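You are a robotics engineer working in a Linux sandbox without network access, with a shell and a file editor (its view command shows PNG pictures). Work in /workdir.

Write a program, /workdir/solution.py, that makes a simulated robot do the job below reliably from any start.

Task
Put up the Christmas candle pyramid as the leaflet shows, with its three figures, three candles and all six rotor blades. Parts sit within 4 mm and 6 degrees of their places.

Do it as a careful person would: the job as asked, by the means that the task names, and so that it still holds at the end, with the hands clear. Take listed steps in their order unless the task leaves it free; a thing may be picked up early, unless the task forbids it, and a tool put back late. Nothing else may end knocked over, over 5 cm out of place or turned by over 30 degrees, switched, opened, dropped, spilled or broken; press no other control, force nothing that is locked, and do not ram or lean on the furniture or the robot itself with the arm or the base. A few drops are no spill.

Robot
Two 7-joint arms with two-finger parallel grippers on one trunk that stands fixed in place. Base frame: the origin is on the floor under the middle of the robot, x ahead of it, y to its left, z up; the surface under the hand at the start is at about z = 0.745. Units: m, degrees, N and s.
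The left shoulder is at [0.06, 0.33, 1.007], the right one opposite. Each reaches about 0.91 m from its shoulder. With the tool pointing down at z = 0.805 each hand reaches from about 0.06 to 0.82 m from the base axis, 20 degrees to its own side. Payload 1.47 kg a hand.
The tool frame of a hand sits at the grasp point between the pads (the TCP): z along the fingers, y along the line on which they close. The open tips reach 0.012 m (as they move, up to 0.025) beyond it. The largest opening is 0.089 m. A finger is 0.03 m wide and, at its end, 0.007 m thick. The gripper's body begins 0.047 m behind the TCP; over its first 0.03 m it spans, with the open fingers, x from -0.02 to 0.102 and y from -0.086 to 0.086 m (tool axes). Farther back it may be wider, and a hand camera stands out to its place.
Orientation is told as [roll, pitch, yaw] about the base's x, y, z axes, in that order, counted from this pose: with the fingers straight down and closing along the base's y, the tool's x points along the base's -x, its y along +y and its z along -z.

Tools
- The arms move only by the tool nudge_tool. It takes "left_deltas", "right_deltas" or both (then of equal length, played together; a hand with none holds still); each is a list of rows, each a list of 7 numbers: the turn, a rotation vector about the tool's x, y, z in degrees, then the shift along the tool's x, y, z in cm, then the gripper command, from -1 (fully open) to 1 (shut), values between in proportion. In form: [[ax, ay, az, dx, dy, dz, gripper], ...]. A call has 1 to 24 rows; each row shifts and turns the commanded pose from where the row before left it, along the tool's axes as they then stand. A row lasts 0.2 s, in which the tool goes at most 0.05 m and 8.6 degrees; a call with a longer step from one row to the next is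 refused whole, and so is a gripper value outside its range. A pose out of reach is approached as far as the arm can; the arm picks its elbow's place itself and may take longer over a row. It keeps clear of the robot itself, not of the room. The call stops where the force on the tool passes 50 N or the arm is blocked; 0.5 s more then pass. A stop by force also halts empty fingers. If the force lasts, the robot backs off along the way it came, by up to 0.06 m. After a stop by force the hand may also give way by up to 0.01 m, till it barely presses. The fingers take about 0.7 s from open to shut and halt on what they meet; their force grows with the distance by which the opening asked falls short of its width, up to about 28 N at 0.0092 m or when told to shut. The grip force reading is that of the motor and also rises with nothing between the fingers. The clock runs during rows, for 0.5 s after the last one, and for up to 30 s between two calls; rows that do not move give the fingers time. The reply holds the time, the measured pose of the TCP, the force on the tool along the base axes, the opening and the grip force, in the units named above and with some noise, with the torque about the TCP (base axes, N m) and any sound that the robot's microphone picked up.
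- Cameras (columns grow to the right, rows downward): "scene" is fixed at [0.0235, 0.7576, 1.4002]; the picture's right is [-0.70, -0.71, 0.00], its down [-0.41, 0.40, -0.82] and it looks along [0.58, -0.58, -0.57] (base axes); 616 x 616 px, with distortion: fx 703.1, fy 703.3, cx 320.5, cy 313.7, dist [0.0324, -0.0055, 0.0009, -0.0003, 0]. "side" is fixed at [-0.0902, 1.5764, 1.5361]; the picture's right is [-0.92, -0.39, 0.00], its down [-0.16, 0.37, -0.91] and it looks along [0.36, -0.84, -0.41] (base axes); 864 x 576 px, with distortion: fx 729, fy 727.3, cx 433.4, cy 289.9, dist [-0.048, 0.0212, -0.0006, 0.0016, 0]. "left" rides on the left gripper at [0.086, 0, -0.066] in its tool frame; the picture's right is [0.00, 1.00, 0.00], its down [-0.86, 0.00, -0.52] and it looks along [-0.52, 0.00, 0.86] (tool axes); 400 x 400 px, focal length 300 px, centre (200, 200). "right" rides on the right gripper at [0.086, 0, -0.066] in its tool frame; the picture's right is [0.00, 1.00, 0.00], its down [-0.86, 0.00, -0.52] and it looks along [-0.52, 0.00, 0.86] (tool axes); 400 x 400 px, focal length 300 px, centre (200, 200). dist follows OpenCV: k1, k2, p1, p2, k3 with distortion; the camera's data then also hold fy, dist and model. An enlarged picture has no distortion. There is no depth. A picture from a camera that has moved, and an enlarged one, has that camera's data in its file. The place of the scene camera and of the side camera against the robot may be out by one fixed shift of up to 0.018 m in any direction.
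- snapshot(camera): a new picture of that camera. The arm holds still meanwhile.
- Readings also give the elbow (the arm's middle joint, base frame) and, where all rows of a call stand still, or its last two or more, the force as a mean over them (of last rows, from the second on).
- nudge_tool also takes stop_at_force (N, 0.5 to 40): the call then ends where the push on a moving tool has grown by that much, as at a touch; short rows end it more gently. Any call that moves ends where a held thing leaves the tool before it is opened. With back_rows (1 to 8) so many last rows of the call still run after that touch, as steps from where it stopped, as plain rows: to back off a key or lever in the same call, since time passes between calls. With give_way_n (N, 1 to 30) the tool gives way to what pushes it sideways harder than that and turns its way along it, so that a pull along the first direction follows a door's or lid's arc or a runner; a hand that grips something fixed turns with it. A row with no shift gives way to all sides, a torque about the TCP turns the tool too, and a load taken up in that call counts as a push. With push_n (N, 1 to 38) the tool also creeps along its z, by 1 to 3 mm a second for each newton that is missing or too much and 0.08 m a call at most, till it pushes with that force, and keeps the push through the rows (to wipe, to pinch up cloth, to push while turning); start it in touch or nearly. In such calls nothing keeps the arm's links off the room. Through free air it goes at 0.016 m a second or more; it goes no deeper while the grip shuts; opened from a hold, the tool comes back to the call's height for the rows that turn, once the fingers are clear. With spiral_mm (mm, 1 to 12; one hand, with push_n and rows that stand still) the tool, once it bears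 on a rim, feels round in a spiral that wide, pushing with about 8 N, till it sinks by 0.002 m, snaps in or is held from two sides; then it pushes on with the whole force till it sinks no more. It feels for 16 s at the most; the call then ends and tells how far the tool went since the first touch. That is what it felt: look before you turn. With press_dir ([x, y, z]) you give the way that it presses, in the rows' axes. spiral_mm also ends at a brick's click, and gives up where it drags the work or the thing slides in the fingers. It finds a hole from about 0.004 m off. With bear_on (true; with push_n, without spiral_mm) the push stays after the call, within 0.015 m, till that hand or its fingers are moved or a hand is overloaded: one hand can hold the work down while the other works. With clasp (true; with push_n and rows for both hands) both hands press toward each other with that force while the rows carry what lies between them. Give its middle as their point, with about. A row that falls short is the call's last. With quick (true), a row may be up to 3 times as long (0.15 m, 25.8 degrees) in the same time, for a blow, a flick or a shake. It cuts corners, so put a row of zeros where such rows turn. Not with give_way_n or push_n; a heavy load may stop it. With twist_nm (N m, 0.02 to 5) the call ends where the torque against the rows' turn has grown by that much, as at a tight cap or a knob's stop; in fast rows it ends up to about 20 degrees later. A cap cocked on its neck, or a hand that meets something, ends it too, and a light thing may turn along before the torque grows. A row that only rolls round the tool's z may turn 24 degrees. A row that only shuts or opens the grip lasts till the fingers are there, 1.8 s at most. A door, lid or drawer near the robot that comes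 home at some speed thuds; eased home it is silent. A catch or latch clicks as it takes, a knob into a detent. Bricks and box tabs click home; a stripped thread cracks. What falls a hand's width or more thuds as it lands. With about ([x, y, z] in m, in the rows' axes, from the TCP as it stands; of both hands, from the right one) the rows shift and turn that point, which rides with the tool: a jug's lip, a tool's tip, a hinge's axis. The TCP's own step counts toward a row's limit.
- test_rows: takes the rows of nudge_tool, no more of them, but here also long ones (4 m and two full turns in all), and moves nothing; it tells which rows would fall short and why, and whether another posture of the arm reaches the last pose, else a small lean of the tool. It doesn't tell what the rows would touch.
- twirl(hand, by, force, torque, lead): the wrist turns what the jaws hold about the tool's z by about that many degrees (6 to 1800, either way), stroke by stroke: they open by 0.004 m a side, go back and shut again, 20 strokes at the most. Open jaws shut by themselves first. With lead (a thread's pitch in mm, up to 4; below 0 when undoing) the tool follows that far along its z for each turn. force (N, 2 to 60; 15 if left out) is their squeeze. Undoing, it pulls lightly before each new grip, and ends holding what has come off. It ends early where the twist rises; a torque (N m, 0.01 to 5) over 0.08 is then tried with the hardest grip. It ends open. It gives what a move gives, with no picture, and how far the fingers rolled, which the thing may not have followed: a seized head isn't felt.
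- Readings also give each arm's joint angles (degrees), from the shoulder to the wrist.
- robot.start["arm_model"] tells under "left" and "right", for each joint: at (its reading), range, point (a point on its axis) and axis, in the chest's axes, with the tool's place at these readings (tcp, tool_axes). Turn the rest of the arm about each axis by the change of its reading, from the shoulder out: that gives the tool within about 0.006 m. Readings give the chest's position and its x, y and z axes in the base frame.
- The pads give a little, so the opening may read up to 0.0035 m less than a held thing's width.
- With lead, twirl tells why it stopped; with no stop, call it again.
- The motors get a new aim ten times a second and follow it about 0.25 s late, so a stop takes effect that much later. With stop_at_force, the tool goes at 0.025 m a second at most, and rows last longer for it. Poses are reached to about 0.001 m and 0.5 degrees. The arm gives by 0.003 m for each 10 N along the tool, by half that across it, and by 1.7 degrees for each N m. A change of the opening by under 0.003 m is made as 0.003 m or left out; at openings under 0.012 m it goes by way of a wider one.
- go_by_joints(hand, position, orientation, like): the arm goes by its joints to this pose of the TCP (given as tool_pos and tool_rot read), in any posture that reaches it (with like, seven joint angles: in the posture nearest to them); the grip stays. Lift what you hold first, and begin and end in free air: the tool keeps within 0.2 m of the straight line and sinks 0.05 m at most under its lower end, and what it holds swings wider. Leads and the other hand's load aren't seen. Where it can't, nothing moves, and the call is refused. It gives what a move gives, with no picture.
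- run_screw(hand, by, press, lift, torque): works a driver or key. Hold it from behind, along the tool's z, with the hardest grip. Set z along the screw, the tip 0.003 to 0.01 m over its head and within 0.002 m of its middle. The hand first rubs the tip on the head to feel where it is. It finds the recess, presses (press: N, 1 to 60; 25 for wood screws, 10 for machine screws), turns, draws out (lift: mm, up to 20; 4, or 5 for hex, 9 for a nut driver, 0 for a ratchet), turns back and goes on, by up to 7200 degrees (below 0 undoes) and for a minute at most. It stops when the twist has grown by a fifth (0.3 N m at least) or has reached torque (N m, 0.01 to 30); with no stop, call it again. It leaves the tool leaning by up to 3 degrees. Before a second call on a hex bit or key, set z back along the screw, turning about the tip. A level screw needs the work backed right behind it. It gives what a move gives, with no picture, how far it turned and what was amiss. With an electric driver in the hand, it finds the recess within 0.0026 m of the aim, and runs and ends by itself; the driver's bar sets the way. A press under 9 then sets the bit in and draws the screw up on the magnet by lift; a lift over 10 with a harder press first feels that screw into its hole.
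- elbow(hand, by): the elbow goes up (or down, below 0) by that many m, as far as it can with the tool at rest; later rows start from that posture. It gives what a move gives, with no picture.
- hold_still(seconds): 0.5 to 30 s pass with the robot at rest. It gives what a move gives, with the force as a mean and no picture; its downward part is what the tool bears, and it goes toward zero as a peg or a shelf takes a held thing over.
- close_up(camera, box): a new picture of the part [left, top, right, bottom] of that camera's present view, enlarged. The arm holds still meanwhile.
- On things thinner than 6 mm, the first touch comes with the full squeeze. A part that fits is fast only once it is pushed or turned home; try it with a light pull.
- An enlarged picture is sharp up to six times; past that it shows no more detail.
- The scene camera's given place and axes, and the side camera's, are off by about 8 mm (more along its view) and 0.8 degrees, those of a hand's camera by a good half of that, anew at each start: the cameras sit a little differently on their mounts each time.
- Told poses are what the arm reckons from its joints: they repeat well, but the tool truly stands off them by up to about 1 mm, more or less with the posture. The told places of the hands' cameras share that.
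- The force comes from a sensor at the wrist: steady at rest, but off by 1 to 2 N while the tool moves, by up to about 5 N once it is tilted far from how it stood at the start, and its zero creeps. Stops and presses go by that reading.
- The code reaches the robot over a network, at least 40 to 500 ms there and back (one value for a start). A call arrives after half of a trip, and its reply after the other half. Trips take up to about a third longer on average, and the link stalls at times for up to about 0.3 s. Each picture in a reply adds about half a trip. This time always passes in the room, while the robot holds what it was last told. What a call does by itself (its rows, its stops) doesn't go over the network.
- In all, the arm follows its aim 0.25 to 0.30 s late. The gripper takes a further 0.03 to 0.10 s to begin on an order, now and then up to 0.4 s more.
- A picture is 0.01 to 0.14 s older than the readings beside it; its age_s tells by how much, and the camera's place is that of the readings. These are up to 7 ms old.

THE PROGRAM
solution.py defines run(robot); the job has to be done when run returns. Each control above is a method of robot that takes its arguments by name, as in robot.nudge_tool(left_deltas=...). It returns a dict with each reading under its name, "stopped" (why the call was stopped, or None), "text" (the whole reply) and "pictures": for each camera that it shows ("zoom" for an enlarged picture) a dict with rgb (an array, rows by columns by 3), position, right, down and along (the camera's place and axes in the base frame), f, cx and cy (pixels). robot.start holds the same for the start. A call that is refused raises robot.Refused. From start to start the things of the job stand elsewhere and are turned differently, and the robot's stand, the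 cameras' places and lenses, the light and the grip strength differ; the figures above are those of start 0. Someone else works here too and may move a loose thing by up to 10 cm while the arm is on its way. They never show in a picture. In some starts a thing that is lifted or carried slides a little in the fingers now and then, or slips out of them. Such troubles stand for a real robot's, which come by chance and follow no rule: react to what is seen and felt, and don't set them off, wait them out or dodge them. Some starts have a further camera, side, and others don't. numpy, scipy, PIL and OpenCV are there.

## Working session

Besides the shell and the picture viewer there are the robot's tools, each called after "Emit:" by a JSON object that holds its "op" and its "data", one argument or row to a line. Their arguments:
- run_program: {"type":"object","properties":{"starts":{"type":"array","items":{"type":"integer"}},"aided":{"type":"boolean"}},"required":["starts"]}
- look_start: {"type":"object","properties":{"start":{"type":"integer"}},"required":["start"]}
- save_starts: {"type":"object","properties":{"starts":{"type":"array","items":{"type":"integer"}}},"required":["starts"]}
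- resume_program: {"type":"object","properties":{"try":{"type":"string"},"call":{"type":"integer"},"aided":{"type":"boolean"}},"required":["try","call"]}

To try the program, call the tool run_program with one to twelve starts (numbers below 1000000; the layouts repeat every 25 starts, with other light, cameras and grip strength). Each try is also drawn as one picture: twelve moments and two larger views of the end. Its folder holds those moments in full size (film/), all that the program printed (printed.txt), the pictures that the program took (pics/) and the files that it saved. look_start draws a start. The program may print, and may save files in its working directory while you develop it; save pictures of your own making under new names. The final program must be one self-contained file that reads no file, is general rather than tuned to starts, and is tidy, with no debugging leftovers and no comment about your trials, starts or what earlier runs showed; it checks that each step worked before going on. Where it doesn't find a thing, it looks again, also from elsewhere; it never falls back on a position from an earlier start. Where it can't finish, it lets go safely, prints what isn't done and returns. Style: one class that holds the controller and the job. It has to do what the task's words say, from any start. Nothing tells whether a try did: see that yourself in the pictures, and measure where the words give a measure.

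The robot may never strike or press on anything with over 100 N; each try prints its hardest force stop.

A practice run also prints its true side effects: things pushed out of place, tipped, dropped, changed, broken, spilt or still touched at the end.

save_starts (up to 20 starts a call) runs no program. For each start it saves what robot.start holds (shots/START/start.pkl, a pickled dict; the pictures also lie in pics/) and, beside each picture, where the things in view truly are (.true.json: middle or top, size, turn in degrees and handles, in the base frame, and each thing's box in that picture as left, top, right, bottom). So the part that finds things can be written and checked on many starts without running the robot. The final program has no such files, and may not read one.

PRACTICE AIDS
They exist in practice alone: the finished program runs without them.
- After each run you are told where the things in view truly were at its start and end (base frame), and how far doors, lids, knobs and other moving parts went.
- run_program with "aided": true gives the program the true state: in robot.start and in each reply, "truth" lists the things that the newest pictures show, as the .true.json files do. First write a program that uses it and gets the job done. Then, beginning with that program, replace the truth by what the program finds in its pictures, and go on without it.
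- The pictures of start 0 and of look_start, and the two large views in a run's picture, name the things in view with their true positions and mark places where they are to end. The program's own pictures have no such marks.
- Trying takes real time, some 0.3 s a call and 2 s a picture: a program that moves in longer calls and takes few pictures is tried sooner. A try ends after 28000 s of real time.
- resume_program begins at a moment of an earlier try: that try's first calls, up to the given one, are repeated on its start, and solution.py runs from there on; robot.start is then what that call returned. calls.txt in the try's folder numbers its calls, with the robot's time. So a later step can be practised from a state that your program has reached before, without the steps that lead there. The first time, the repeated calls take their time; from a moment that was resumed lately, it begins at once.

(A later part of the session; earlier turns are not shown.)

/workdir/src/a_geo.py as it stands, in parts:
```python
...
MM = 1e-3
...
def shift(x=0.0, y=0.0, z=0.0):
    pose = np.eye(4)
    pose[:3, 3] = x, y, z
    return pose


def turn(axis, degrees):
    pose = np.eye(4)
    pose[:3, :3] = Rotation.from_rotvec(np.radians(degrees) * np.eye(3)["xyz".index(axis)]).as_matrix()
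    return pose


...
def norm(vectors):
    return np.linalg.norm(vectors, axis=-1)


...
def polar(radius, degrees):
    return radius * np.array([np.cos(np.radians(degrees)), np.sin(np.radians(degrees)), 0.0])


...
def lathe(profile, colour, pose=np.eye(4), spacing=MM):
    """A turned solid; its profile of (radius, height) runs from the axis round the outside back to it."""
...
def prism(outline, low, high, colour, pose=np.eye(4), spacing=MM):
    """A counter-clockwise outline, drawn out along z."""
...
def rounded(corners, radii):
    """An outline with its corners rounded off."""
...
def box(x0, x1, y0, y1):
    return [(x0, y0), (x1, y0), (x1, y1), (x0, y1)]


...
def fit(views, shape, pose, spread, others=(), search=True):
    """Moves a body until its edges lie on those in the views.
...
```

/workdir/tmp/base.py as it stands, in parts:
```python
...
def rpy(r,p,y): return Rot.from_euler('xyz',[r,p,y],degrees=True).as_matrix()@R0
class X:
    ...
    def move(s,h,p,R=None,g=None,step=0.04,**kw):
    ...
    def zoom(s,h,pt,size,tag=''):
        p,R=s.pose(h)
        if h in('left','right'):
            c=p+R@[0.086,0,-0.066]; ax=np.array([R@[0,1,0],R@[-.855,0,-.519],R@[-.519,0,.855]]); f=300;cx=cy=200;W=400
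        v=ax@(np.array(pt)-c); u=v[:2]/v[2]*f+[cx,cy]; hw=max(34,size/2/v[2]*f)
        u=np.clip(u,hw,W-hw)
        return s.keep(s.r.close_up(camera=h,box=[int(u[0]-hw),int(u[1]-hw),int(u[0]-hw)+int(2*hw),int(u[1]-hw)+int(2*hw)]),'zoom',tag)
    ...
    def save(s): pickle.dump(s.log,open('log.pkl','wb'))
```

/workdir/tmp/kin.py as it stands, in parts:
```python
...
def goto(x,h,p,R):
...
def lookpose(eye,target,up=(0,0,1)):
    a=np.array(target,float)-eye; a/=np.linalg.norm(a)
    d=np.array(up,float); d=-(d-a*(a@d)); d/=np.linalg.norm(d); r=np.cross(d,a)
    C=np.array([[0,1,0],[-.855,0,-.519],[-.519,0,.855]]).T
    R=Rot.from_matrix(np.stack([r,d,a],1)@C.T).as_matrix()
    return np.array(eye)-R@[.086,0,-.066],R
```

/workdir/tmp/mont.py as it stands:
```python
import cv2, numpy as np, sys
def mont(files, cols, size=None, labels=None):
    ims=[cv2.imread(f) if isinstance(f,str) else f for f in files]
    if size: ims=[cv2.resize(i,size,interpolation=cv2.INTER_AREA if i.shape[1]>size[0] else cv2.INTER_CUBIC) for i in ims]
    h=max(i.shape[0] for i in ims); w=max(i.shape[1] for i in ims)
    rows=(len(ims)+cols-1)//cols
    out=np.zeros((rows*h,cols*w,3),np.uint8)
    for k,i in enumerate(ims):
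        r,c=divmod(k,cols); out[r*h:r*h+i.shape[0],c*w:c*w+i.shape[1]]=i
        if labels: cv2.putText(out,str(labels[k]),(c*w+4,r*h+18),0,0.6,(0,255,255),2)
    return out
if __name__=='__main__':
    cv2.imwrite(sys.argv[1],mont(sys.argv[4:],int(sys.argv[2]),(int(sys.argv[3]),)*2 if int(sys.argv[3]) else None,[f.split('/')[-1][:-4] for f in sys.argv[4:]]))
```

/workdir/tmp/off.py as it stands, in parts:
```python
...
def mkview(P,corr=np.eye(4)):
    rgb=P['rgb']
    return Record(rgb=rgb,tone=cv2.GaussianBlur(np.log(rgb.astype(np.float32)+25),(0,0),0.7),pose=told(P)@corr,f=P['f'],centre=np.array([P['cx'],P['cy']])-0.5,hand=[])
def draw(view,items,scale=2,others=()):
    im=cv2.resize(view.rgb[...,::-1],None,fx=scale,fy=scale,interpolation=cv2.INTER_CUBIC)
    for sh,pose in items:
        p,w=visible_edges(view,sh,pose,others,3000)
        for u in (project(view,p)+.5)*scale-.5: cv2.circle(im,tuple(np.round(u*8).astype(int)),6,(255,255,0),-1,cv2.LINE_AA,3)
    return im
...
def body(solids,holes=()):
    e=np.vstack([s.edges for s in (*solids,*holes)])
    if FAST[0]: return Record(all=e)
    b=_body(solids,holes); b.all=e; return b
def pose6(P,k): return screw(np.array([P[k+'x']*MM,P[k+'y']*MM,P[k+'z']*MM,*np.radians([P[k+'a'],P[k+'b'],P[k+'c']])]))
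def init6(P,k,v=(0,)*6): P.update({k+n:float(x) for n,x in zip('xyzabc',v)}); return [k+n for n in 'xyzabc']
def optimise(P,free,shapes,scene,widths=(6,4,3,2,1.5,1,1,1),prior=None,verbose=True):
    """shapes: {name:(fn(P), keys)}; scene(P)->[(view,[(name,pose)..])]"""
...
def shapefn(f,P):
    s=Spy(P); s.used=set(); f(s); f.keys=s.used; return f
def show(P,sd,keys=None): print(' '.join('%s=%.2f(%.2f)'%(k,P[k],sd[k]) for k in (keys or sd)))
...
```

View /workdir/tmp/a.png

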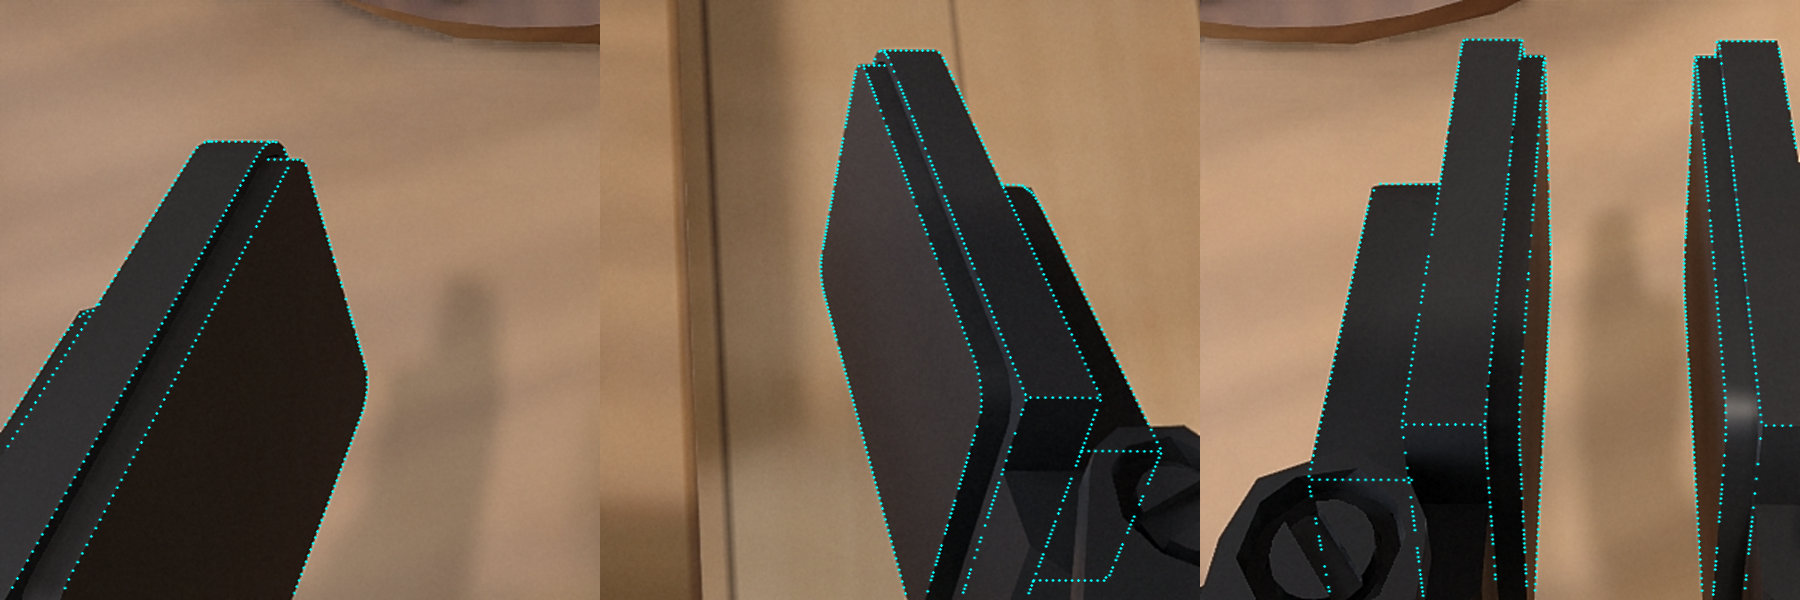

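```bash
cd /workdir; cat > tmp/cal2.py <<'E'
exec(open('/workdir/tmp/off.py').read())
import os
C=pickle.load(open('tmp/cal1.pkl','rb'))
def load(run,n,h):
    f=f'runs/{run}_start0/pics/{n:03d}_zoom'; d=json.load(open(f+'.json')); d['rgb']=cv2.imread(f+'.png')[...,::-1].copy()
    v=mkview(d,pose6(C,h)); v.name=f'{run}/{n}'; return v
def zs(run): return sorted(int(f[-12:-9]) for f in glob.glob(f'runs/{run}_start0/pics/*zoom.png'))
Z9=zs('009')
def v9(*k): return [load('009',Z9[i],'left' if i<34 else 'right') for i in k]
def vv(run,h,*k): return [load(run,i,h) for i in k]
S=.6*MM
def plinth(d):
    H=d['H']
    s=[lathe([(0,0),(d['R'],0),(d['R'],H),(0,H)],'dark',spacing=2*MM),
       lathe([(0,H-1),(d['wr'],H-1),(d['wr'],d['wz']),(d['pr'],d['wz']),(d['pr'],d['pz1']),(d['pr2'],d['pz']),(0,d['pz'])],'brass',spacing=S)]
    s+=[lathe([(0,H-1),(d['sr'],H-1),(d['sr'],d['sz']),(d['cr'],d['sz']),(d['cr'],d['cz']),(d['cr1'],d['cz']),(d['cr2'],d['cz2']),(d['cr2'],d['cf']),(0,d['cf'])],'brass',shift(*polar(d['cR']*MM,a+d['ca'])),spacing=S) for a in (0,120,240)]
    h=[lathe([(0,d['hf']),(d['hr'],d['hf']),(d['hr'],d['hz']),(d['hr2'],H),(d['hr2']+1e-3,H+1),(0,H+1)],'',shift(*polar(d['hR']*MM,a+d['ca']+60)),spacing=S) for a in (0,120,240)]
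    return body(s,h)
def turntable(d):
    H=d['H']
    return body([lathe([(0,0),(d['R'],0),(d['R'],H),(d['br'],H),(d['br'],d['T']),(d['r1'],d['T']),(d['r2'],d['z2']),(d['r2'],d['f']),(0,d['f'])],'pale',spacing=S)],
      [lathe([(0,d['hf']),(d['hr'],d['hf']),(d['hr'],d['hz']),(d['hr2'],H),(d['hr2']+1e-3,H+1),(0,H+1)],'',shift(*polar(d['hR']*MM,a+90)),spacing=S) for a in (0,120,240)])
def prof(d,n,col='x'): return lathe([(0,d['z0'])]+[(d['r%d'%i],d['z%d'%i]) for i in range(n)]+[(0,d['z%d'%(n-1)])],col,spacing=S)
def hub(d):
    H=d['H']
    return body([lathe([(0,0),(d['R'],0),(d['R'],H),(d['r0'],H),(d['r1'],d['z1']),(d['r2'],d['z2']),(d['r2'],d['z3']),(d['r4'],d['z4']),(0,d['z4'])],'red',spacing=S)],
       [prism(box(d['a0'],d['a1'],-d['w'],d['w']),d['f'],H,'',turn('z',a),spacing=S) for a in range(0,360,60)])
def yoke(d):
    H=d['H']
    s=[lathe([(d['hr'],0),(d['R'],0),(d['R'],H),(d['hr'],H),(d['hr'],0)],'dark',spacing=S)]
    for a in (90,210,330):
        s+=[lathe([(d['er'],0),(d['eR'],0),(d['eR'],H),(d['er'],H),(d['er'],0)],'dark',shift(*polar(d['L']*MM,a)),spacing=S),prism(box(9,d['L']-5,-d['w'],d['w']),0,H,'dark',turn('z',a),spacing=S)]
    return body(s)
def blade(d):
    vane=prism(rounded([(d['x0'],-d['w0']),(d['x1'],-d['w1']),(d['x1'],d['w1']),(d['x0'],d['w0'])],[d['q0'],d['q1'],d['q1'],d['q0']]),-d['t'],d['t'],'pale',shift(0,0,d['vz']*MM)@turn('x',d['roll']),spacing=S)
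    return body([vane,prism(box(d['b0'],d['b1'],-d['bw'],d['bw']),0,d['bh'],'pale',spacing=S),
       prism([(-d['tx'],0.5),(-d['tx'],-d['tl']+d['c']),(-d['tx']+d['c'],-d['tl']),(d['tx']-d['c'],-d['tl']),(d['tx'],-d['tl']+d['c']),(d['tx'],0.5)],-d['ty'],d['ty'],'pale',turn('x',90),spacing=S)])
def pl(pairs): 
    return {k:v for i,(r,z) in enumerate(pairs) for k,v in (('r%d'%i,r),('z%d'%i,z))}
def run(name,f,P,fixed,groups,widths=(5,4,3,2,2,1.5,1,1,1),spread=[.002,.002,.002,1,1,3],cols=4,nshow=8,sc=1.2,pr=1.5):
    """groups: [(pose,[views])]; each view gets own small offset"""
    f=shapefn(f,P); free=[k for k in P if k not in fixed]; dims=list(free); sh=f(P); items=[]; prior={k:pr for k in dims}
    for gi,(pose,views) in enumerate(groups):
        if widths: pose,s=fit(views,sh,pose,spread); print('init',s,pose[:3,3].round(4))
        free+=init6(P,'G%d'%gi); last=None
        for v in views:
            if last is None or norm(last[:3,3]-v.pose[:3,3])>.003:
                key='V%d'%len(items); k=init6(P,key); free+=k; prior.update(zip(k,[.4,.4,.4,.08,.08,.08]))
            last=v.pose; items.append((gi,pose,v,key))
    def scene(P):
        out=[]
        for gi,pose,v,key in items:
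            v=Record(**vars(v)); v.pose=v.pose@pose6(P,key); out.append((v,[('s',pose@pose6(P,'G%d'%gi))]))
        return out
    if widths:
        sd=optimise(P,free,{'s':f},scene,widths,prior,verbose=False); show(P,sd,dims)
        print('view offsets',[np.round([P[k+n] for n in 'xyzabc'],2).tolist() for k in dict.fromkeys(i[3] for i in items)])
        for gi,(pose,_) in enumerate(groups):
            q=[i[1] for i in items if i[0]==gi][0]@pose6(P,'G%d'%gi); print('pose',q[:3,3].round(4),Rotation.from_matrix(q[:3,:3]).as_euler('xyz',degrees=True).round(1))
    sh=f(P); ims=[draw(v,[(sh,bl[0][1])],sc) for v,bl in scene(P)]
    pickle.dump({k:P[k] for k in P if k[0] not in 'GV'},open(f'tmp/dim_{name}.pkl','wb'))
    return ims[:nshow]
if __name__=='__main__':
    ims=[]
    ims+=run('plinth',plinth,dict(R=95,H=16,wr=10,wz=17.5,pr=3.5,pz1=25,pr2=2.4,pz=26.5,sr=14,sz=17,cr=9.3,cz=31,cr1=8.4,cr2=7.3,cz2=30,cf=18,cR=77,ca=90,hf=6,hr=3.8,hz=15,hr2=4.8,hR=65),['ca','R'],[(shift(.703,.133,.745)@turn('z',-60),vv('008','left',45,55,56,58,46,47,48,50,51,52,53,57,59,62,65))],nshow=4)
    ims+=run('turntable',turntable,dict(R=48,H=12,br=10.5,T=34,r1=6.3,r2=5.2,z2=33,f=14,hf=3,hr=3.2,hz=11,hr2=4.2,hR=31),['R'],[(shift(.616,.346,.751)@turn('z',-89+180),v9(16,17,18,19)+vv('005','left',8,30))],nshow=2)
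    ims+=run('hub',hub,dict(R=28,H=15,r0=6,r1=5.5,z1=27,r2=7.5,z2=31,z3=38,r4=2,z4=47,a0=14,a1=22.5,w=2.8,f=4),['R'],[(shift(.521,.337,.751)@turn('z',-89),v9(20,22,21)+vv('005','left',4,28))],nshow=2)
    cv2.imwrite('tmp/a.png',mont(ims,4))
E
time python3 tmp/cal2.py
```

```text
init 0.41581118 [0.7035 0.1318 0.7469]
H=15.85(0.13) wr=11.01(0.04) wz=17.84(0.14) pr=3.97(0.04) pz1=25.56(0.17) pr2=2.78(0.08) pz=26.90(0.17) sr=14.98(0.03) sz=17.80(0.13) cr=9.55(0.02) cz=30.93(0.13) cr1=8.35(0.03) cr2=7.36(0.03) cz2=29.74(0.14) cf=17.90(0.23) cR=77.12(0.03) hf=4.12(0.35) hr=4.21(0.04) hz=14.77(0.15) hr2=5.10(0.04) hR=66.10(0.04)
view offsets [[0.39, -0.35, -0.37, 0.08, 0.08, 0.06], [0.47, -0.09, 0.24, 0.04, 0.14, 0.06], [0.04, -0.53, -0.38, 0.1, 0.12, 0.13], [0.56, -0.09, 0.28, 0.04, 0.14, 0.06], [0.06, 0.71, 1.04, -0.26, -0.02, -0.09], [-1.36, -0.49, -0.47, 0.11, -0.27, -0.25]]
pose [0.7052 0.1298 0.7459] [  0.1  -0.3 -59.8]
init 0.37505898 [0.6177 0.344  0.7513]
H=10.92(0.11) br=10.95(0.02) T=33.97(0.12) r1=6.43(0.04) r2=5.18(0.04) z2=32.81(0.14) f=14.17(0.46) hf=2.17(0.39) hr=3.28(0.07) hz=11.10(1.42) hr2=3.27(0.13) hR=32.00(0.09)
view offsets [[-0.2, 0.44, 0.12, -0.09, -0.04, -0.01], [-0.06, 0.54, 0.09, -0.1, 0.0, -0.01], [0.23, 0.64, -0.36, -0.11, 0.05, 0.02], [-0.74, 0.11, 0.15, -0.01, -0.13, -0.03]]
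pose [0.6173 0.3444 0.7511] [-0.1  0.  90.6]
init 0.34580263 [0.5208 0.336  0.7517]
H=13.93(0.10) r0=5.95(0.07) r1=4.89(0.16) z1=25.82(0.26) r2=7.90(0.04) z2=29.97(0.17) z3=36.57(0.36) r4=1.99(0.06) z4=46.89(0.19) a0=13.79(0.04) a1=22.21(0.03) w=2.75(0.02) f=2.33(0.29)
view offsets [[-0.53, 0.52, 0.3, -0.12, -0.09, -0.04], [-0.1, 0.17, 0.06, -0.03, -0.0, -0.02], [-0.2, 0.22, -0.07, -0.05, -0.05, -0.02], [-0.07, 0.54, -0.01, -0.1, -0.03, 0.02], [-0.71, 0.36, 0.04, -0.06, -0.14, -0.02]]
pose [0.5218 0.3358 0.7515] [  0.1  -0.  -89.4]
real	0m41.415s
user	0m32.145s
sys	0m0.336s
```

View /workdir/tmp/a.png

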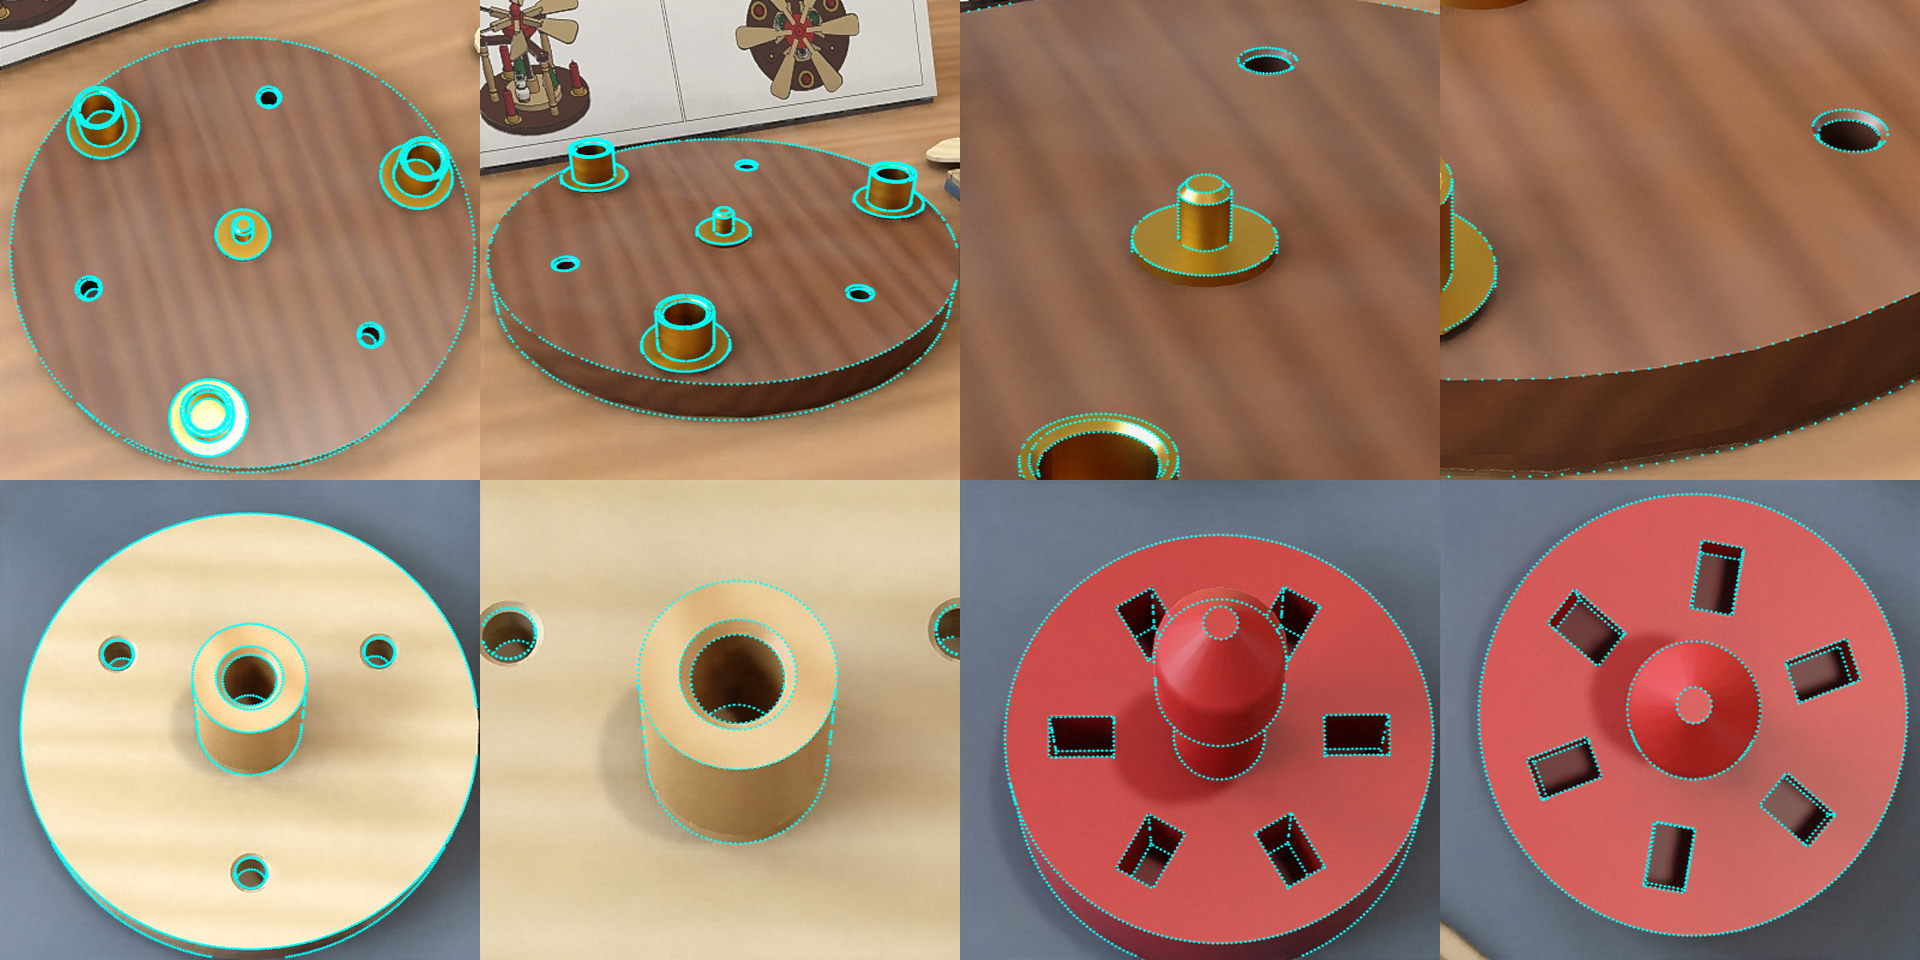

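```bash
cd /workdir; cat > tmp/cal3.py <<'E'
exec(open('/workdir/tmp/cal2.py').read().split("if __name__")[0])
ims=[]
def lying(c,yaw,tilt,half):
    return shift(*c)@turn('z',yaw)@turn('y',tilt)@shift(0,0,-half)
ims+=run('yoke',yoke,dict(H=8,hr=5.5,R=13.5,er=4,eR=9.5,L=66,w=7),['H','L'],[(shift(.5615+.016,.464,.751)@turn('z',-89) if 0 else shift(.5445,.4635,.751)@turn('z',-89),v9(23,24,25)+vv('005','left',11))],nshow=1,spread=[.006,.004,.002,1,1,3])
ims+=run('shaft',lambda d:prof(d,7),pl([(4,0),(5,1),(5,112),(4,113),(2.5,113.01),(2.5,121.5),(1.2,123)]),['z0','r0','z1','r1','z4'],[(shift(.7105,.3265,.751),v9(26,27,28,29)+vv('005','left',18,19,20))],nshow=4)[3:]
ims+=run('pillar',lambda d:prof(d,19),pl([(3,0),(4,1),(4,10),(7,10.01),(7,22),(5,25),(7.2,28),(5.6,31),(6.8,50),(7,64),(6.5,80),(5.4,95),(7,99),(4.8,102),(7,105),(7,117),(4,117.01),(4,126),(3,127)]),['z0','r0','z1','r1','r2','z2','z8','z9','z10'],[(shift(.7095,.3868,.752),v9(30,31,32,33)+vv('005','left',23,24,25))],nshow=4)[1:]
ims+=run('fir',lambda d:prof(d,13),pl([(2.2,0),(3,.8),(3,8),(9,8.01),(9,11),(3.6,11.01),(3.6,16),(12.5,16.01),(7.4,29),(11.2,29.01),(5.5,41.5),(8.6,41.51),(.8,60)]),['z0'],[(lying([.408,-.131,.756],180,94,.03),v9(43)+vv('005','right',45)),(lying([.444,-.197,.757],178,111,.03),v9(44)+vv('005','right',47))],spread=[.002,.002,.002,3,3,3])[1:3]
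ims+=run('snow',lambda d:prof(d,19),pl([(2.2,0),(3,.8),(3,8),(9,8.01),(9,11),(7,11.01),(11.4,15.5),(11.4,26),(7,31),(8,32.5),(6,34),(8.6,37),(8.6,43),(6,46),(9,46.01),(9,47.5),(5.8,47.51),(6,58),(5,58.01)]),['z0'],[(lying([.438,-.006,.756],183,94,.029),v9(45)+vv('005','right',43))],spread=[.002,.002,.002,3,3,3])
cv2.imwrite('tmp/a.png',mont(ims,5))
E
time python3 tmp/cal3.py
```

```text
init 0.3466045 [0.5454 0.463  0.7535]
hr=5.87(0.06) R=14.97(0.04) er=4.54(0.05) eR=10.96(0.03) w=7.69(0.03)
view offsets [[-0.07, 0.6, 0.1, -0.12, -0.02, -0.07], [-0.07, 0.6, -0.07, -0.1, -0.03, 0.07]]
pose [0.5464 0.4634 0.751 ] [  0.1  -0.3 -89.5]Traceback (most recent call last):
  File "/workdir/tmp/cal3.py", line 6, in <module>
    ims+=run('shaft',lambda d:prof(d,7),pl([(4,0),(5,1),(5,112),(4,113),(2.5,113.01),(2.5,121.5),(1.2,123)]),['z0','r0','z1','r1','z4'],[(shift(.7105,.3265,.751),v9(26,27,28,29)+vv('005','left',18,19,20))],nshow=4)[3:]
         ~~~^^^^^^^^^^^^^^^^^^^^^^^^^^^^^^^^^^^^^^^^^^^^^^^^^^^^^^^^^^^^^^^^^^^^^^^^^^^^^^^^^^^^^^^^^^^^^^^^^^^^^^^^^^^^^^^^^^^^^^^^^^^^^^^^^^^^^^^^^^^^^^^^^^^^^^^^^^^^^^^^^^^^^^^^^^^^^^^^^^^^^^^^^^^^^^^^^^^^^^^^^^
  File "<string>", line 44, in run
  File "<string>", line 259, in fit
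AttributeError: 'types.SimpleNamespace' object has no attribute 'middle'

real	0m9.571s
user	0m6.394s
sys	0m0.253s
```

View /workdir/tmp/a.png

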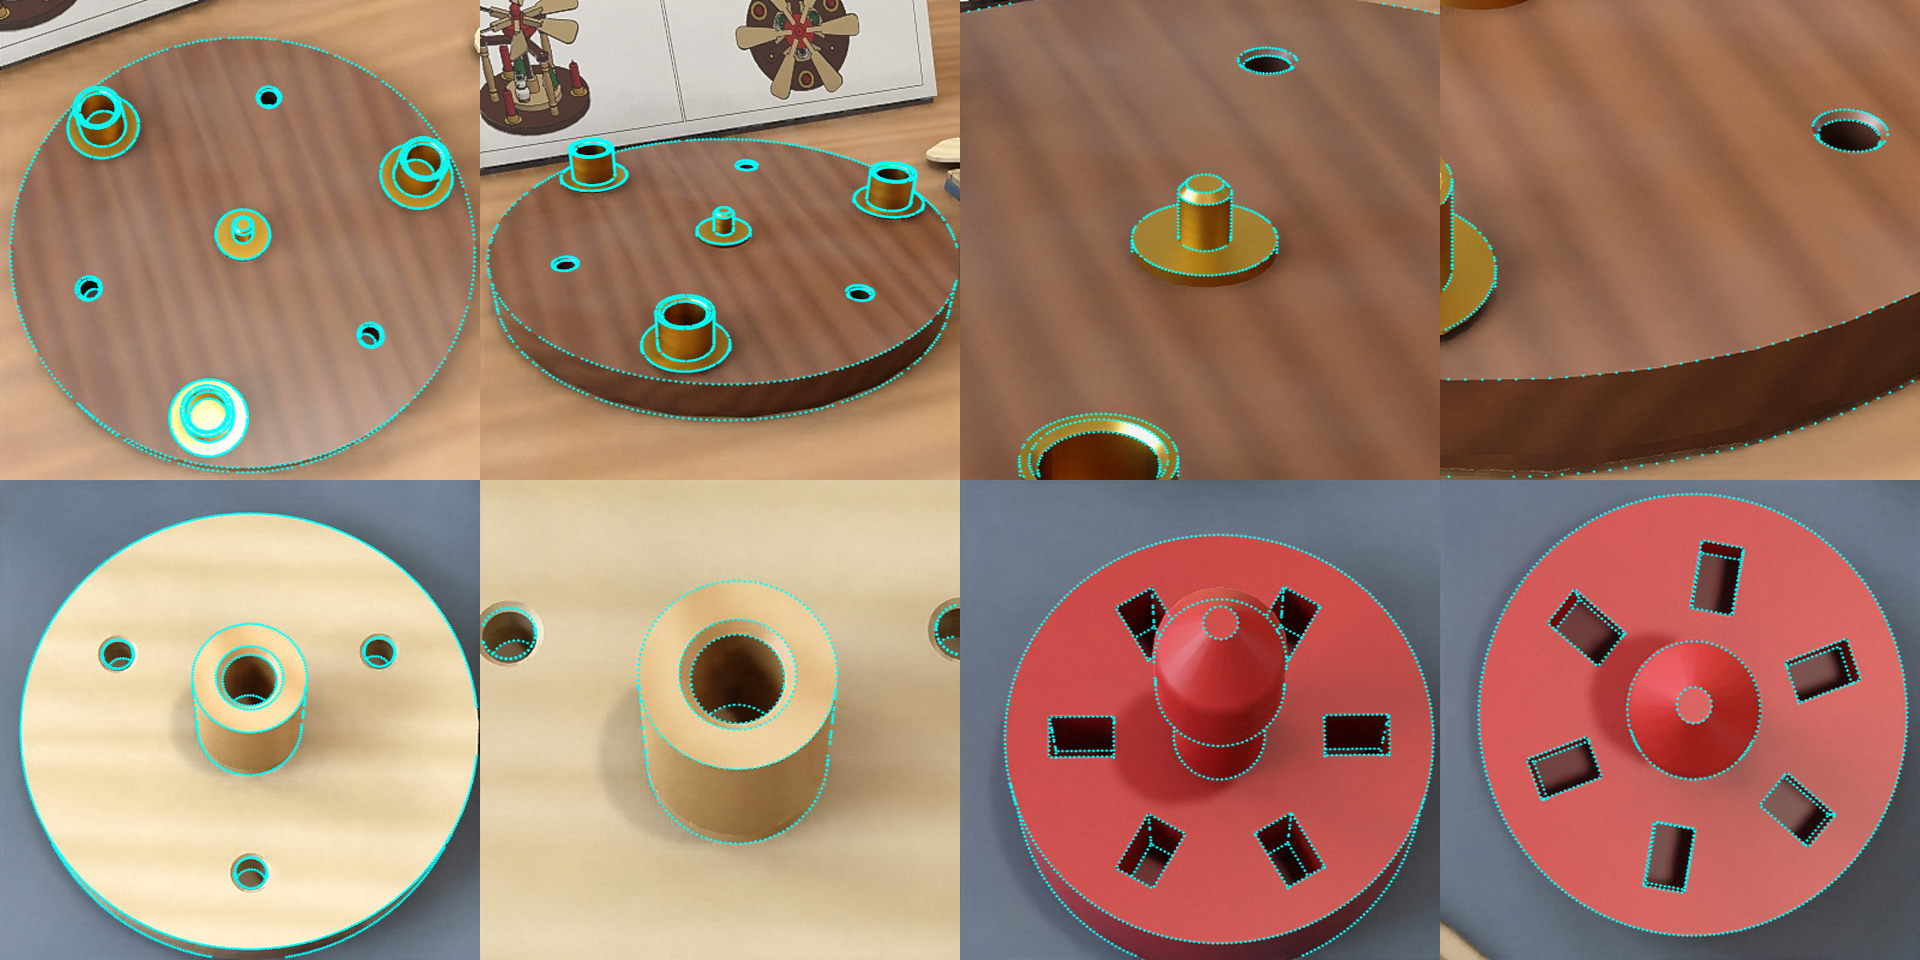

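```bash
cd /workdir; sed -i "s/^def prof(d,n,col='x'): return \(.*\)$/def prof(d,n,col='x'): return body([\1])/" tmp/cal2.py; rm tmp/a.png; time python3 tmp/cal3.py 2>&1 | grep -v "view offs"
```

```text
init 0.3466045 [0.5454 0.463  0.7535]
hr=5.87(0.06) R=14.97(0.04) er=4.54(0.05) eR=10.96(0.03) w=7.69(0.03)
pose [0.5464 0.4634 0.751 ] [  0.1  -0.3 -89.5]
init 0.56222683 [0.7124 0.3267 0.7499]
r2=4.13(0.07) z2=112.39(0.34) r3=4.30(0.14) z3=112.38(0.34) r4=1.92(0.13) r5=1.60(0.15) z5=122.01(0.89) r6=1.26(0.26) z6=123.49(0.40)
pose [0.7117 0.3276 0.7507] [ 0.4 -0.9 -0.2]
init 0.36313877 [0.7138 0.3867 0.7493]
r3=7.21(0.10) z3=8.21(0.29) r4=7.17(0.11) z4=20.67(0.51) r5=5.27(0.28) z5=24.08(0.45) r6=7.15(0.08) z6=28.01(0.26) r7=5.30(0.10) z7=31.86(0.73) r8=6.65(0.08) r9=7.11(0.08) r10=5.91(0.09) r11=5.11(0.10) z11=93.40(0.51) r12=7.15(0.09) z12=97.88(0.45) r13=5.07(0.22) z13=102.01(0.49) r14=5.80(0.11) z14=102.69(0.48) r15=7.09(0.10) z15=117.48(0.50) r16=3.30(0.16) z16=116.96(0.53) r17=3.83(0.18) z17=125.63(1.42) r18=4.15(0.10) z18=127.88(0.53)
pose [0.7166 0.3877 0.748 ] [-0.  -1.3  0.6]
init 0.6219042 [ 0.4373 -0.1333  0.7623]
init 0.54135364 [ 0.472  -0.2016  0.7728]
r0=2.01(1.40) r1=2.30(0.17) z1=0.08(0.22) r2=3.26(0.16) z2=7.85(0.23) r3=9.37(0.10) z3=7.93(0.19) r4=9.31(0.10) z4=11.04(0.19) r5=3.95(0.19) z5=10.94(0.22) r6=2.92(0.26) z6=16.35(0.37) r7=13.14(0.08) z7=15.84(0.20) r8=8.63(0.11) z8=28.85(0.22) r9=11.63(0.08) z9=28.69(0.21) r10=6.52(0.10) z10=40.97(0.25) r11=8.71(0.08) z11=41.56(0.24) r12=0.89(0.12) z12=59.40(0.33)
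pose [ 0.4373 -0.1332  0.7624] [-172.6   85.9    5.7]
pose [ 0.4722 -0.2019  0.7717] [-175.5   68.4   -2.5]
init 0.32594725 [ 0.4667 -0.006   0.7625]
r0=1.81(0.38) r1=2.84(0.18) z1=0.99(0.31) r2=2.80(0.31) z2=7.98(0.25) r3=9.35(0.15) z3=7.98(0.18) r4=9.33(0.14) z4=11.11(0.19) r5=7.93(0.39) z5=12.35(0.21) r6=10.46(0.22) z6=13.39(0.21) r7=12.18(0.14) z7=26.01(0.34) r8=7.60(0.18) z8=31.59(0.23) r9=7.42(0.22) z9=31.55(0.23) r10=7.31(0.28) z10=34.13(0.24) r11=9.29(0.18) z11=34.87(0.26) r12=8.47(0.17) z12=44.64(0.28) r13=6.86(0.35) z13=44.72(0.28) r14=8.32(0.65) z14=46.09(0.76) r15=9.21(0.14) z15=48.11(0.29) r16=4.50(0.19) z16=47.70(0.32) r17=6.37(0.13) z17=57.48(0.32) r18=4.95(1.50) z18=58.14(1.50)
pose [ 0.4668 -0.0063  0.7624] [-177.6   85.7    4.1]
real	0m40.668s
user	0m28.891s
sys	0m0.219s
```

```bash
cd /workdir; cat > tmp/e4.py <<'E'
def tp(x,h,v):
    p,R=x.pose(h); return p+R@np.array(v)
def tilt(az,pitch):
    return Rot.from_euler('z',az,degrees=True).as_matrix()@Rot.from_euler('y',-pitch,degrees=True).as_matrix()@rpy(0,0,180)
def run(robot):
  x=X(robot)
  try:
    T=robot.start['truth']
    def g(n): return [np.array(t['centre']) for t in T if n in t['name']]
    def grip(h,gg): x.move(h,x.pose(h)[0],g=gg); print('gap',x.last[h+'_finger_gap'],x.last[h+'_gripper_force'],x.last[h+'_ft_force'])
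    goto(x,'right',[0.42,-0.3,1.05],rpy(0,0,-90))
    goto(x,'left',[0.45,0.25,1.05],rpy(0,0,90))
    goto(x,'left',[0.5,0.25,1.0],tilt(0,30))
    goto(x,'right',[0.5,-0.35,1.0],tilt(0,30))
    goto(x,'right',[0.6,-0.42,0.9],tilt(0,50))
    goto(x,'left',[0.55,0.1,0.95],tilt(-20,50))
    for h in ('left','right'):
        for gg in (-1,0.2):
            grip(h,gg); gap=x.last[h+'_finger_gap']
            for sgn in (-1,1): x.zoom(h,tp(x,h,[0,sgn*(gap/2+.003),0.008]),0.05,('finger',h,gg,sgn))
    def show(h,o,name,c,az,pt,dz,op,size,side):
        R=tilt(az,pt); p=c+[0,0,dz]-R[:,2]*0.018
        grip(h,op)
        up=np.array([p[0],p[1],max(0.97,p[2]+.12)])
        if not goto(x,h,up,R): return
        x.move(h,p,R); grip(h,1); print(name,'held')
        x.move(h,p+[0,0,.03],step=.005); x.move(h,up); x.zoom(h,tp(x,h,[0,0,.02]),0.07,(name,'own'))
        rel=R.T@(c-p)
        R2=tilt(0,pt); W=np.array([.55,0.1*side,1.02])
        if not goto(x,h,W-R2@rel,R2): return
        x.zoom(o,W,size,(name,'side'))
        if name=='pillar':
            for d in (-.04,0,.04): x.zoom(o,W+[0,0,d],.05,(name,'side'))
        R3=Rot.from_euler('x',-45*side,degrees=True).as_matrix()@R2
        if name in('hub','turntable','blade'):
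            x.move(h,W-R3@rel,R3); x.zoom(o,W,size,(name,'under')); x.move(h,W-R2@rel,R2)
        goto(x,h,up,R); x.move(h,p+[0,0,.02],R); x.move(h,p+[0,0,.0005],R,step=.002,stop_at_force=8); print(x.last[h+'_ft_force']); grip(h,op); x.move(h,up,R)
    def station(o,side):
        p,R=lookpose(np.array([.55,0.1*side-.3*side,1.02]),[.55,.1*side,1.02])
        R=Rot.from_euler('x',-12*side,degrees=True).as_matrix()@R; p=np.array([.55,-.2*side,1.02])-R@[.086,0,-.066]
        goto(x,o,p,tilt(60*side,50)); x.move(o,p,R,g=-1)
    goto(x,'left',[0.5,0.3,1.05],tilt(0,30))
    station('right',1)
    pil=min(g('pillar'),key=lambda c:c[1])
    show('left','right','pillar',pil,0,20,.048,.3,.14,1)
    show('left','right','shaft',g('shaft')[0],0,20,.045,.3,.14,1)
    show('left','right','turntable',g('turntable')[0],0,15,.007,0,.11,1)
    show('left','right','hub',g('hub')[0],0,15,.008,.2,.07,1)
    x.move('right',[0.5,-0.3,1.05],tilt(60,50)); goto(x,'right',[0.5,-0.35,1.05],tilt(0,30))
    station('left',-1)
    show('right','left','candle',g('candle')[0],90,10,.015,.4,.07,-1)
    b=min(g('blade'),key=lambda c:c[0])
    show('right','left','blade',b+[0,.04,0],90,15,.004,.6,.2,-1)
  finally:
    x.save()
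E
cat tmp/base.py tmp/kin.py tmp/e4.py > solution.py; python3 -c "
import json
for t in json.load(open('shots/20/pics/000_scene.true.json'))['things']: print(t['name'],t['centre'],t['yaw'])"
```

```text
pyramid plinth [0.607, 0.101, 0.76] -84.0
turntable [0.611, 0.302, 0.768] -88.0
wooden snowman [0.578, -0.035, 0.774] -20.0
wooden fir [0.496, -0.196, 0.782] -90.0
wooden fir [0.496, -0.278, 0.782] -90.0
slim red candle [0.523, -0.091, 0.778] 36.0
turned pillar [0.696, 0.468, 0.815] -88.0
slim red candle [0.496, -0.155, 0.778] -90.0
turned pillar [0.699, 0.408, 0.815] -88.0
slim red candle [0.496, -0.237, 0.778] -90.0
turned pillar [0.701, 0.348, 0.815] -88.0
pyramid shaft [0.703, 0.288, 0.812] -88.0
three-armed yoke [0.553, 0.42, 0.755] -88.0
rotor hub [0.515, 0.291, 0.774] -88.0
rotor blade [0.698, -0.113, 0.767] -90.0
rotor blade [0.761, -0.048, 0.752] 90.0
```

Emit:
{"op": "run_program", "data": {
  "starts": [20],
  "aided": true
}}

```text
start 20: the program ran to its end; ended at 193 s after 121 calls; force stops 0; side effects: none; picture: runs/010_start20/film.png
truly, at the start (base frame, m): pyramid plinth middle [0.607, 0.101, 0.76], turned -84.0 degrees; turntable middle [0.611, 0.302, 0.768], turned -88.0 degrees; wooden snowman middle [0.578, -0.035, 0.774], turned -20.0 degrees; wooden fir middle [0.496, -0.196, 0.782], turned -90.0 degrees; wooden fir middle [0.496, -0.278, 0.782], turned -90.0 degrees; slim red candle middle [0.523, -0.091, 0.778], turned 36.0 degrees; turned pillar middle [0.696, 0.468, 0.815], turned -88.0 degrees; slim red candle middle [0.496, -0.155, 0.778], turned -90.0 degrees; turned pillar middle [0.699, 0.408, 0.815], turned -88.0 degrees; slim red candle middle [0.496, -0.237, 0.778], turned -90.0 degrees;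 turned pillar middle [0.701, 0.348, 0.815], turned -88.0 degrees; pyramid shaft middle [0.703, 0.288, 0.812], turned -88.0 degrees; three-armed yoke middle [0.553, 0.42, 0.755], turned -88.0 degrees; rotor hub middle [0.515, 0.291, 0.774], turned -88.0 degrees; rotor blade middle [0.698, -0.113, 0.767], turned -90.0 degrees; rotor blade middle [0.761, -0.048, 0.752], turned 90.0 degrees
truly, at the end (base frame, m): pyramid plinth middle [0.607, 0.101, 0.76], turned -84.0 degrees; turntable middle [0.611, 0.302, 0.768], turned -88.0 degrees; wooden snowman middle [0.578, -0.035, 0.774], turned -20.0 degrees; wooden fir middle [0.496, -0.196, 0.782], turned -90.0 degrees; wooden fir middle [0.496, -0.278, 0.782], turned -90.0 degrees; slim red candle middle [0.522, -0.091, 0.778], turned 37.0 degrees; turned pillar middle [0.696, 0.468, 0.815], turned -88.0 degrees; slim red candle middle [0.496, -0.154, 0.778], turned -90.0 degrees; turned pillar middle [0.699, 0.408, 0.815], turned -88.0 degrees; slim red candle middle [0.496, -0.237, 0.778], turned -90.0 degrees; turned pillar middle [0.639, 0.396, 0.764], turned -97.0 degrees; pyramid shaft middle [0.703, 0.288, 0.812], turned -88.0 degrees; three-armed yoke middle [0.553, 0.42, 0.755], turned -88.0 degrees; rotor hub middle [0.516, 0.291, 0.774], turned -88.0 degrees; rotor blade middle [0.699, -0.113, 0.767], turned -90.0 degrees; rotor blade middle [0.761, -0.048, 0.752], turned 90.0 degrees
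.2]
move right [ 0.5229 -0.0947  0.8112] err [0.  0.  0.1] [0. 0. 0.] None [22.9, 19.8, 1.6, 120.4, 14.4, 36.8, -77.1]
gap 0.0265 0.0 [0.5, -0.9, 0.2]
move right [ 0.523  -0.0941  0.97  ] err [0.7 0.7 0.6] [-0.1   0.2   0.13] None [22.2, 6.7, 1.4, 109.6, 10.4, 60.3, -71.5]
move right [ 0.5237 -0.0934  0.9706] err [ 0.   0.  -0.5] [0. 0. 0.] None [22.2, 6.7, 1.4, 109.6, 10.4, 60.3, -71.5]
gap 0.0176 0.0 [0.4, -0.5, 0.2]
goto right [ 0.698 -0.078  0.97 ] ikerr 0.0000 [ 17.  43.  -1.  56.  15.  76. -76.] [15.7, 43.5, 2.1, 55.9, 13.3, 76.5, -75.6] err [0.6 0.2 0.3] [-0.  -0.   0.1] dt 2.0 None fk [-0.   0.1  0.3]
move right [ 0.698  -0.0777  0.7884] err [ 1.  -0.4  3. ] [ 0.1  -0.29  0.12] None [16.6, 51.2, 1.6, 72.1, 16.4, 53.0, -82.1]
move right [ 0.699  -0.0781  0.7914] err [-0.8  0.2 -0.1] [-0.2 -0.  -0.1] None [16.7, 51.1, 1.5, 72.3, 16.3, 52.9, -82.0]
gap 0.0092 5.0 [0.3, -1.8, 5.0]
blade held
move right [ 0.698  -0.0777  0.8184] err [-0.6  0.6 -2.6] [0.1  0.19 0.05] None [16.6, 49.0, 1.6, 71.8, 15.9, 55.5, -81.1]
move right [ 0.698  -0.0777  0.97  ] err [ 0.3 -0.6 -0.1] [-0.1 -0.  -0. ] None [15.7, 43.1, 2.0, 56.7, 13.2, 76.0, -75.6]
goto right [ 0.545 -0.1    1.041] ikerr 0.0000 [ 28.   1.  -0. 108.  -8.  58.  31.] [28.8, 0.8, -0.8, 107.9, -8.3, 58.3, 31.5] err [-0.5  0.3  0.3] [-0.1  -0.1   0.07] dt 3.4 None fk [-0.1 -0.2 -0.5]
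move right [ 0.5453 -0.1151  1.0351] err [ 1.   0.  -0.1] [ 0.13  0.12 -0.15] None [25.2, -5.9, -12.6, 124.9, 55.4, 46.4, -16.1]
move right [ 0.5453 -0.1     1.0414] err [-0.2 -1.1 -0.1] [-0.  -0.1 -0. ] None [27.2, 0.7, 0.7, 108.0, -8.2, 58.1, 31.4]
goto right [ 0.698 -0.078  0.97 ] ikerr 0.0000 [ 17.  43.  -1.  56.  15.  76. -76.] [17.4, 43.2, -1.2, 56.5, 15.6, 76.4, -76.4] err [ 0.1 -0.  -0.2] [ 0.1   0.1  -0.17] dt 3.0 None fk [ 0.2 -1.  -0.2]
move right [ 0.698  -0.0777  0.8084] err [ 0.  -0.4 -0.3] [ 0.1   0.1  -0.17] None [16.9, 49.7, 0.9, 71.7, 16.7, 55.1, -81.5]
move right [ 0.698  -0.0777  0.7889] err [0.3 0.6 8.8] [ 0.   -0.1   0.47] stopped in row 9 (right hand): the force on the tool changed by as much as was asked; the commanded pose now lies on the row's line, as far along as the tool got [16.8, 50.8, 1.3, 71.7, 16.5, 54.1, -82.2]
[0.1, 0.6, 0.7]
move right [ 0.6983 -0.0771  0.7977] err [ 0.1 -1.  -0.6] [0. 0. 0.] None [16.8, 50.8, 1.3, 71.7, 16.5, 54.1, -82.3]
gap 0.018 0.0 [0.7, -0.5, 0.2]
move right [ 0.698  -0.0777  0.97  ] err [-0.1  0.1  0.8] [-0.  -0.  -0.1] None [16.0, 43.2, 1.6, 56.4, 13.5, 76.2, -75.5]
```

```bash
cd /workdir; D=$(ls -d runs/* | tail -1); echo $D; grep -v "^move\|^goto" $D/printed.txt | tr '\n' ';'; grep "stopped" $D/printed.txt | cut -c1-250;  python3 tmp/mont.py tmp/b.png 5 0 $(ls $D/pics/*zoom.png | tail -n +9 | head -20)
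```

```text
runs/010_start20
gap 0.0887 0.1 [0.1, 0.3, -0.1];gap 0.0356 0.1 [0.0, 0.2, -0.1];gap 0.0887 0.1 [-0.2, -1.2, 0.3];gap 0.0356 0.0 [0.1, -0.9, -0.1];gap 0.0308 0.2 [-0.1, 0.4, 0.0];gap 0.014 28.3 [-0.6, 0.1, 2.9];pillar held;[-0.4, -0.1, 0.8];gap 0.0308 0.0 [0.0, 0.4, -0.2];gap 0.0308 0.2 [0.1, 0.3, -0.2];gap 0.0101 28.2 [-0.3, 0.1, 0.1];shaft held;[0.0, 0.5, 2.7];gap 0.0308 0.0 [0.1, 0.2, 0.0];gap 0.0448 0.0 [-0.1, 0.1, 0.0];gap 0.022 28.2 [0.0, 0.1, 0.1];turntable held;[0.1, 0.3, -0.3];gap 0.0439 0.1 [0.1, 0.3, 0.0];gap 0.036 0.1 [-0.2, 0.1, -0.3];gap 0.0157 27.9 [-0.1, 0.3, 0.5];hub held;[-0.2, 0.1, -0.5];gap 0.0353 0.2 [-0.2, 0.0, -0.3];gap 0.0259 0.0 [0.0, -0.9, 0.2];gap 0.014 28.2 [0.1, -0.2, 0.1];candle held;[0.4, -0.9, 0.2];gap 0.0265 0.0 [0.5, -0.9, 0.2];gap 0.0176 0.0 [0.4, -0.5, 0.2];gap 0.0092 5.0 [0.3, -1.8, 5.0];blade held;[0.1, 0.6, 0.7];gap 0.018 0.0 [0.7, -0.5, 0.2];move left [0.6948 0.348  0.8804] err [ 1.4  1.  11.9] [ 0.  -0.1  0.3] stopped in row 10 (left hand): the force on the tool changed by as much as was asked; the commanded pose now lies on the row's line, as far along as the tool got [-0.7, 23.7, -1.2
move right [ 0.698  -0.0777  0.7889] err [0.3 0.6 8.8] [ 0.   -0.1   0.47] stopped in row 9 (right hand): the force on the tool changed by as much as was asked; the commanded pose now lies on the row's line, as far along as the tool got [16.8, 50.8, 
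```

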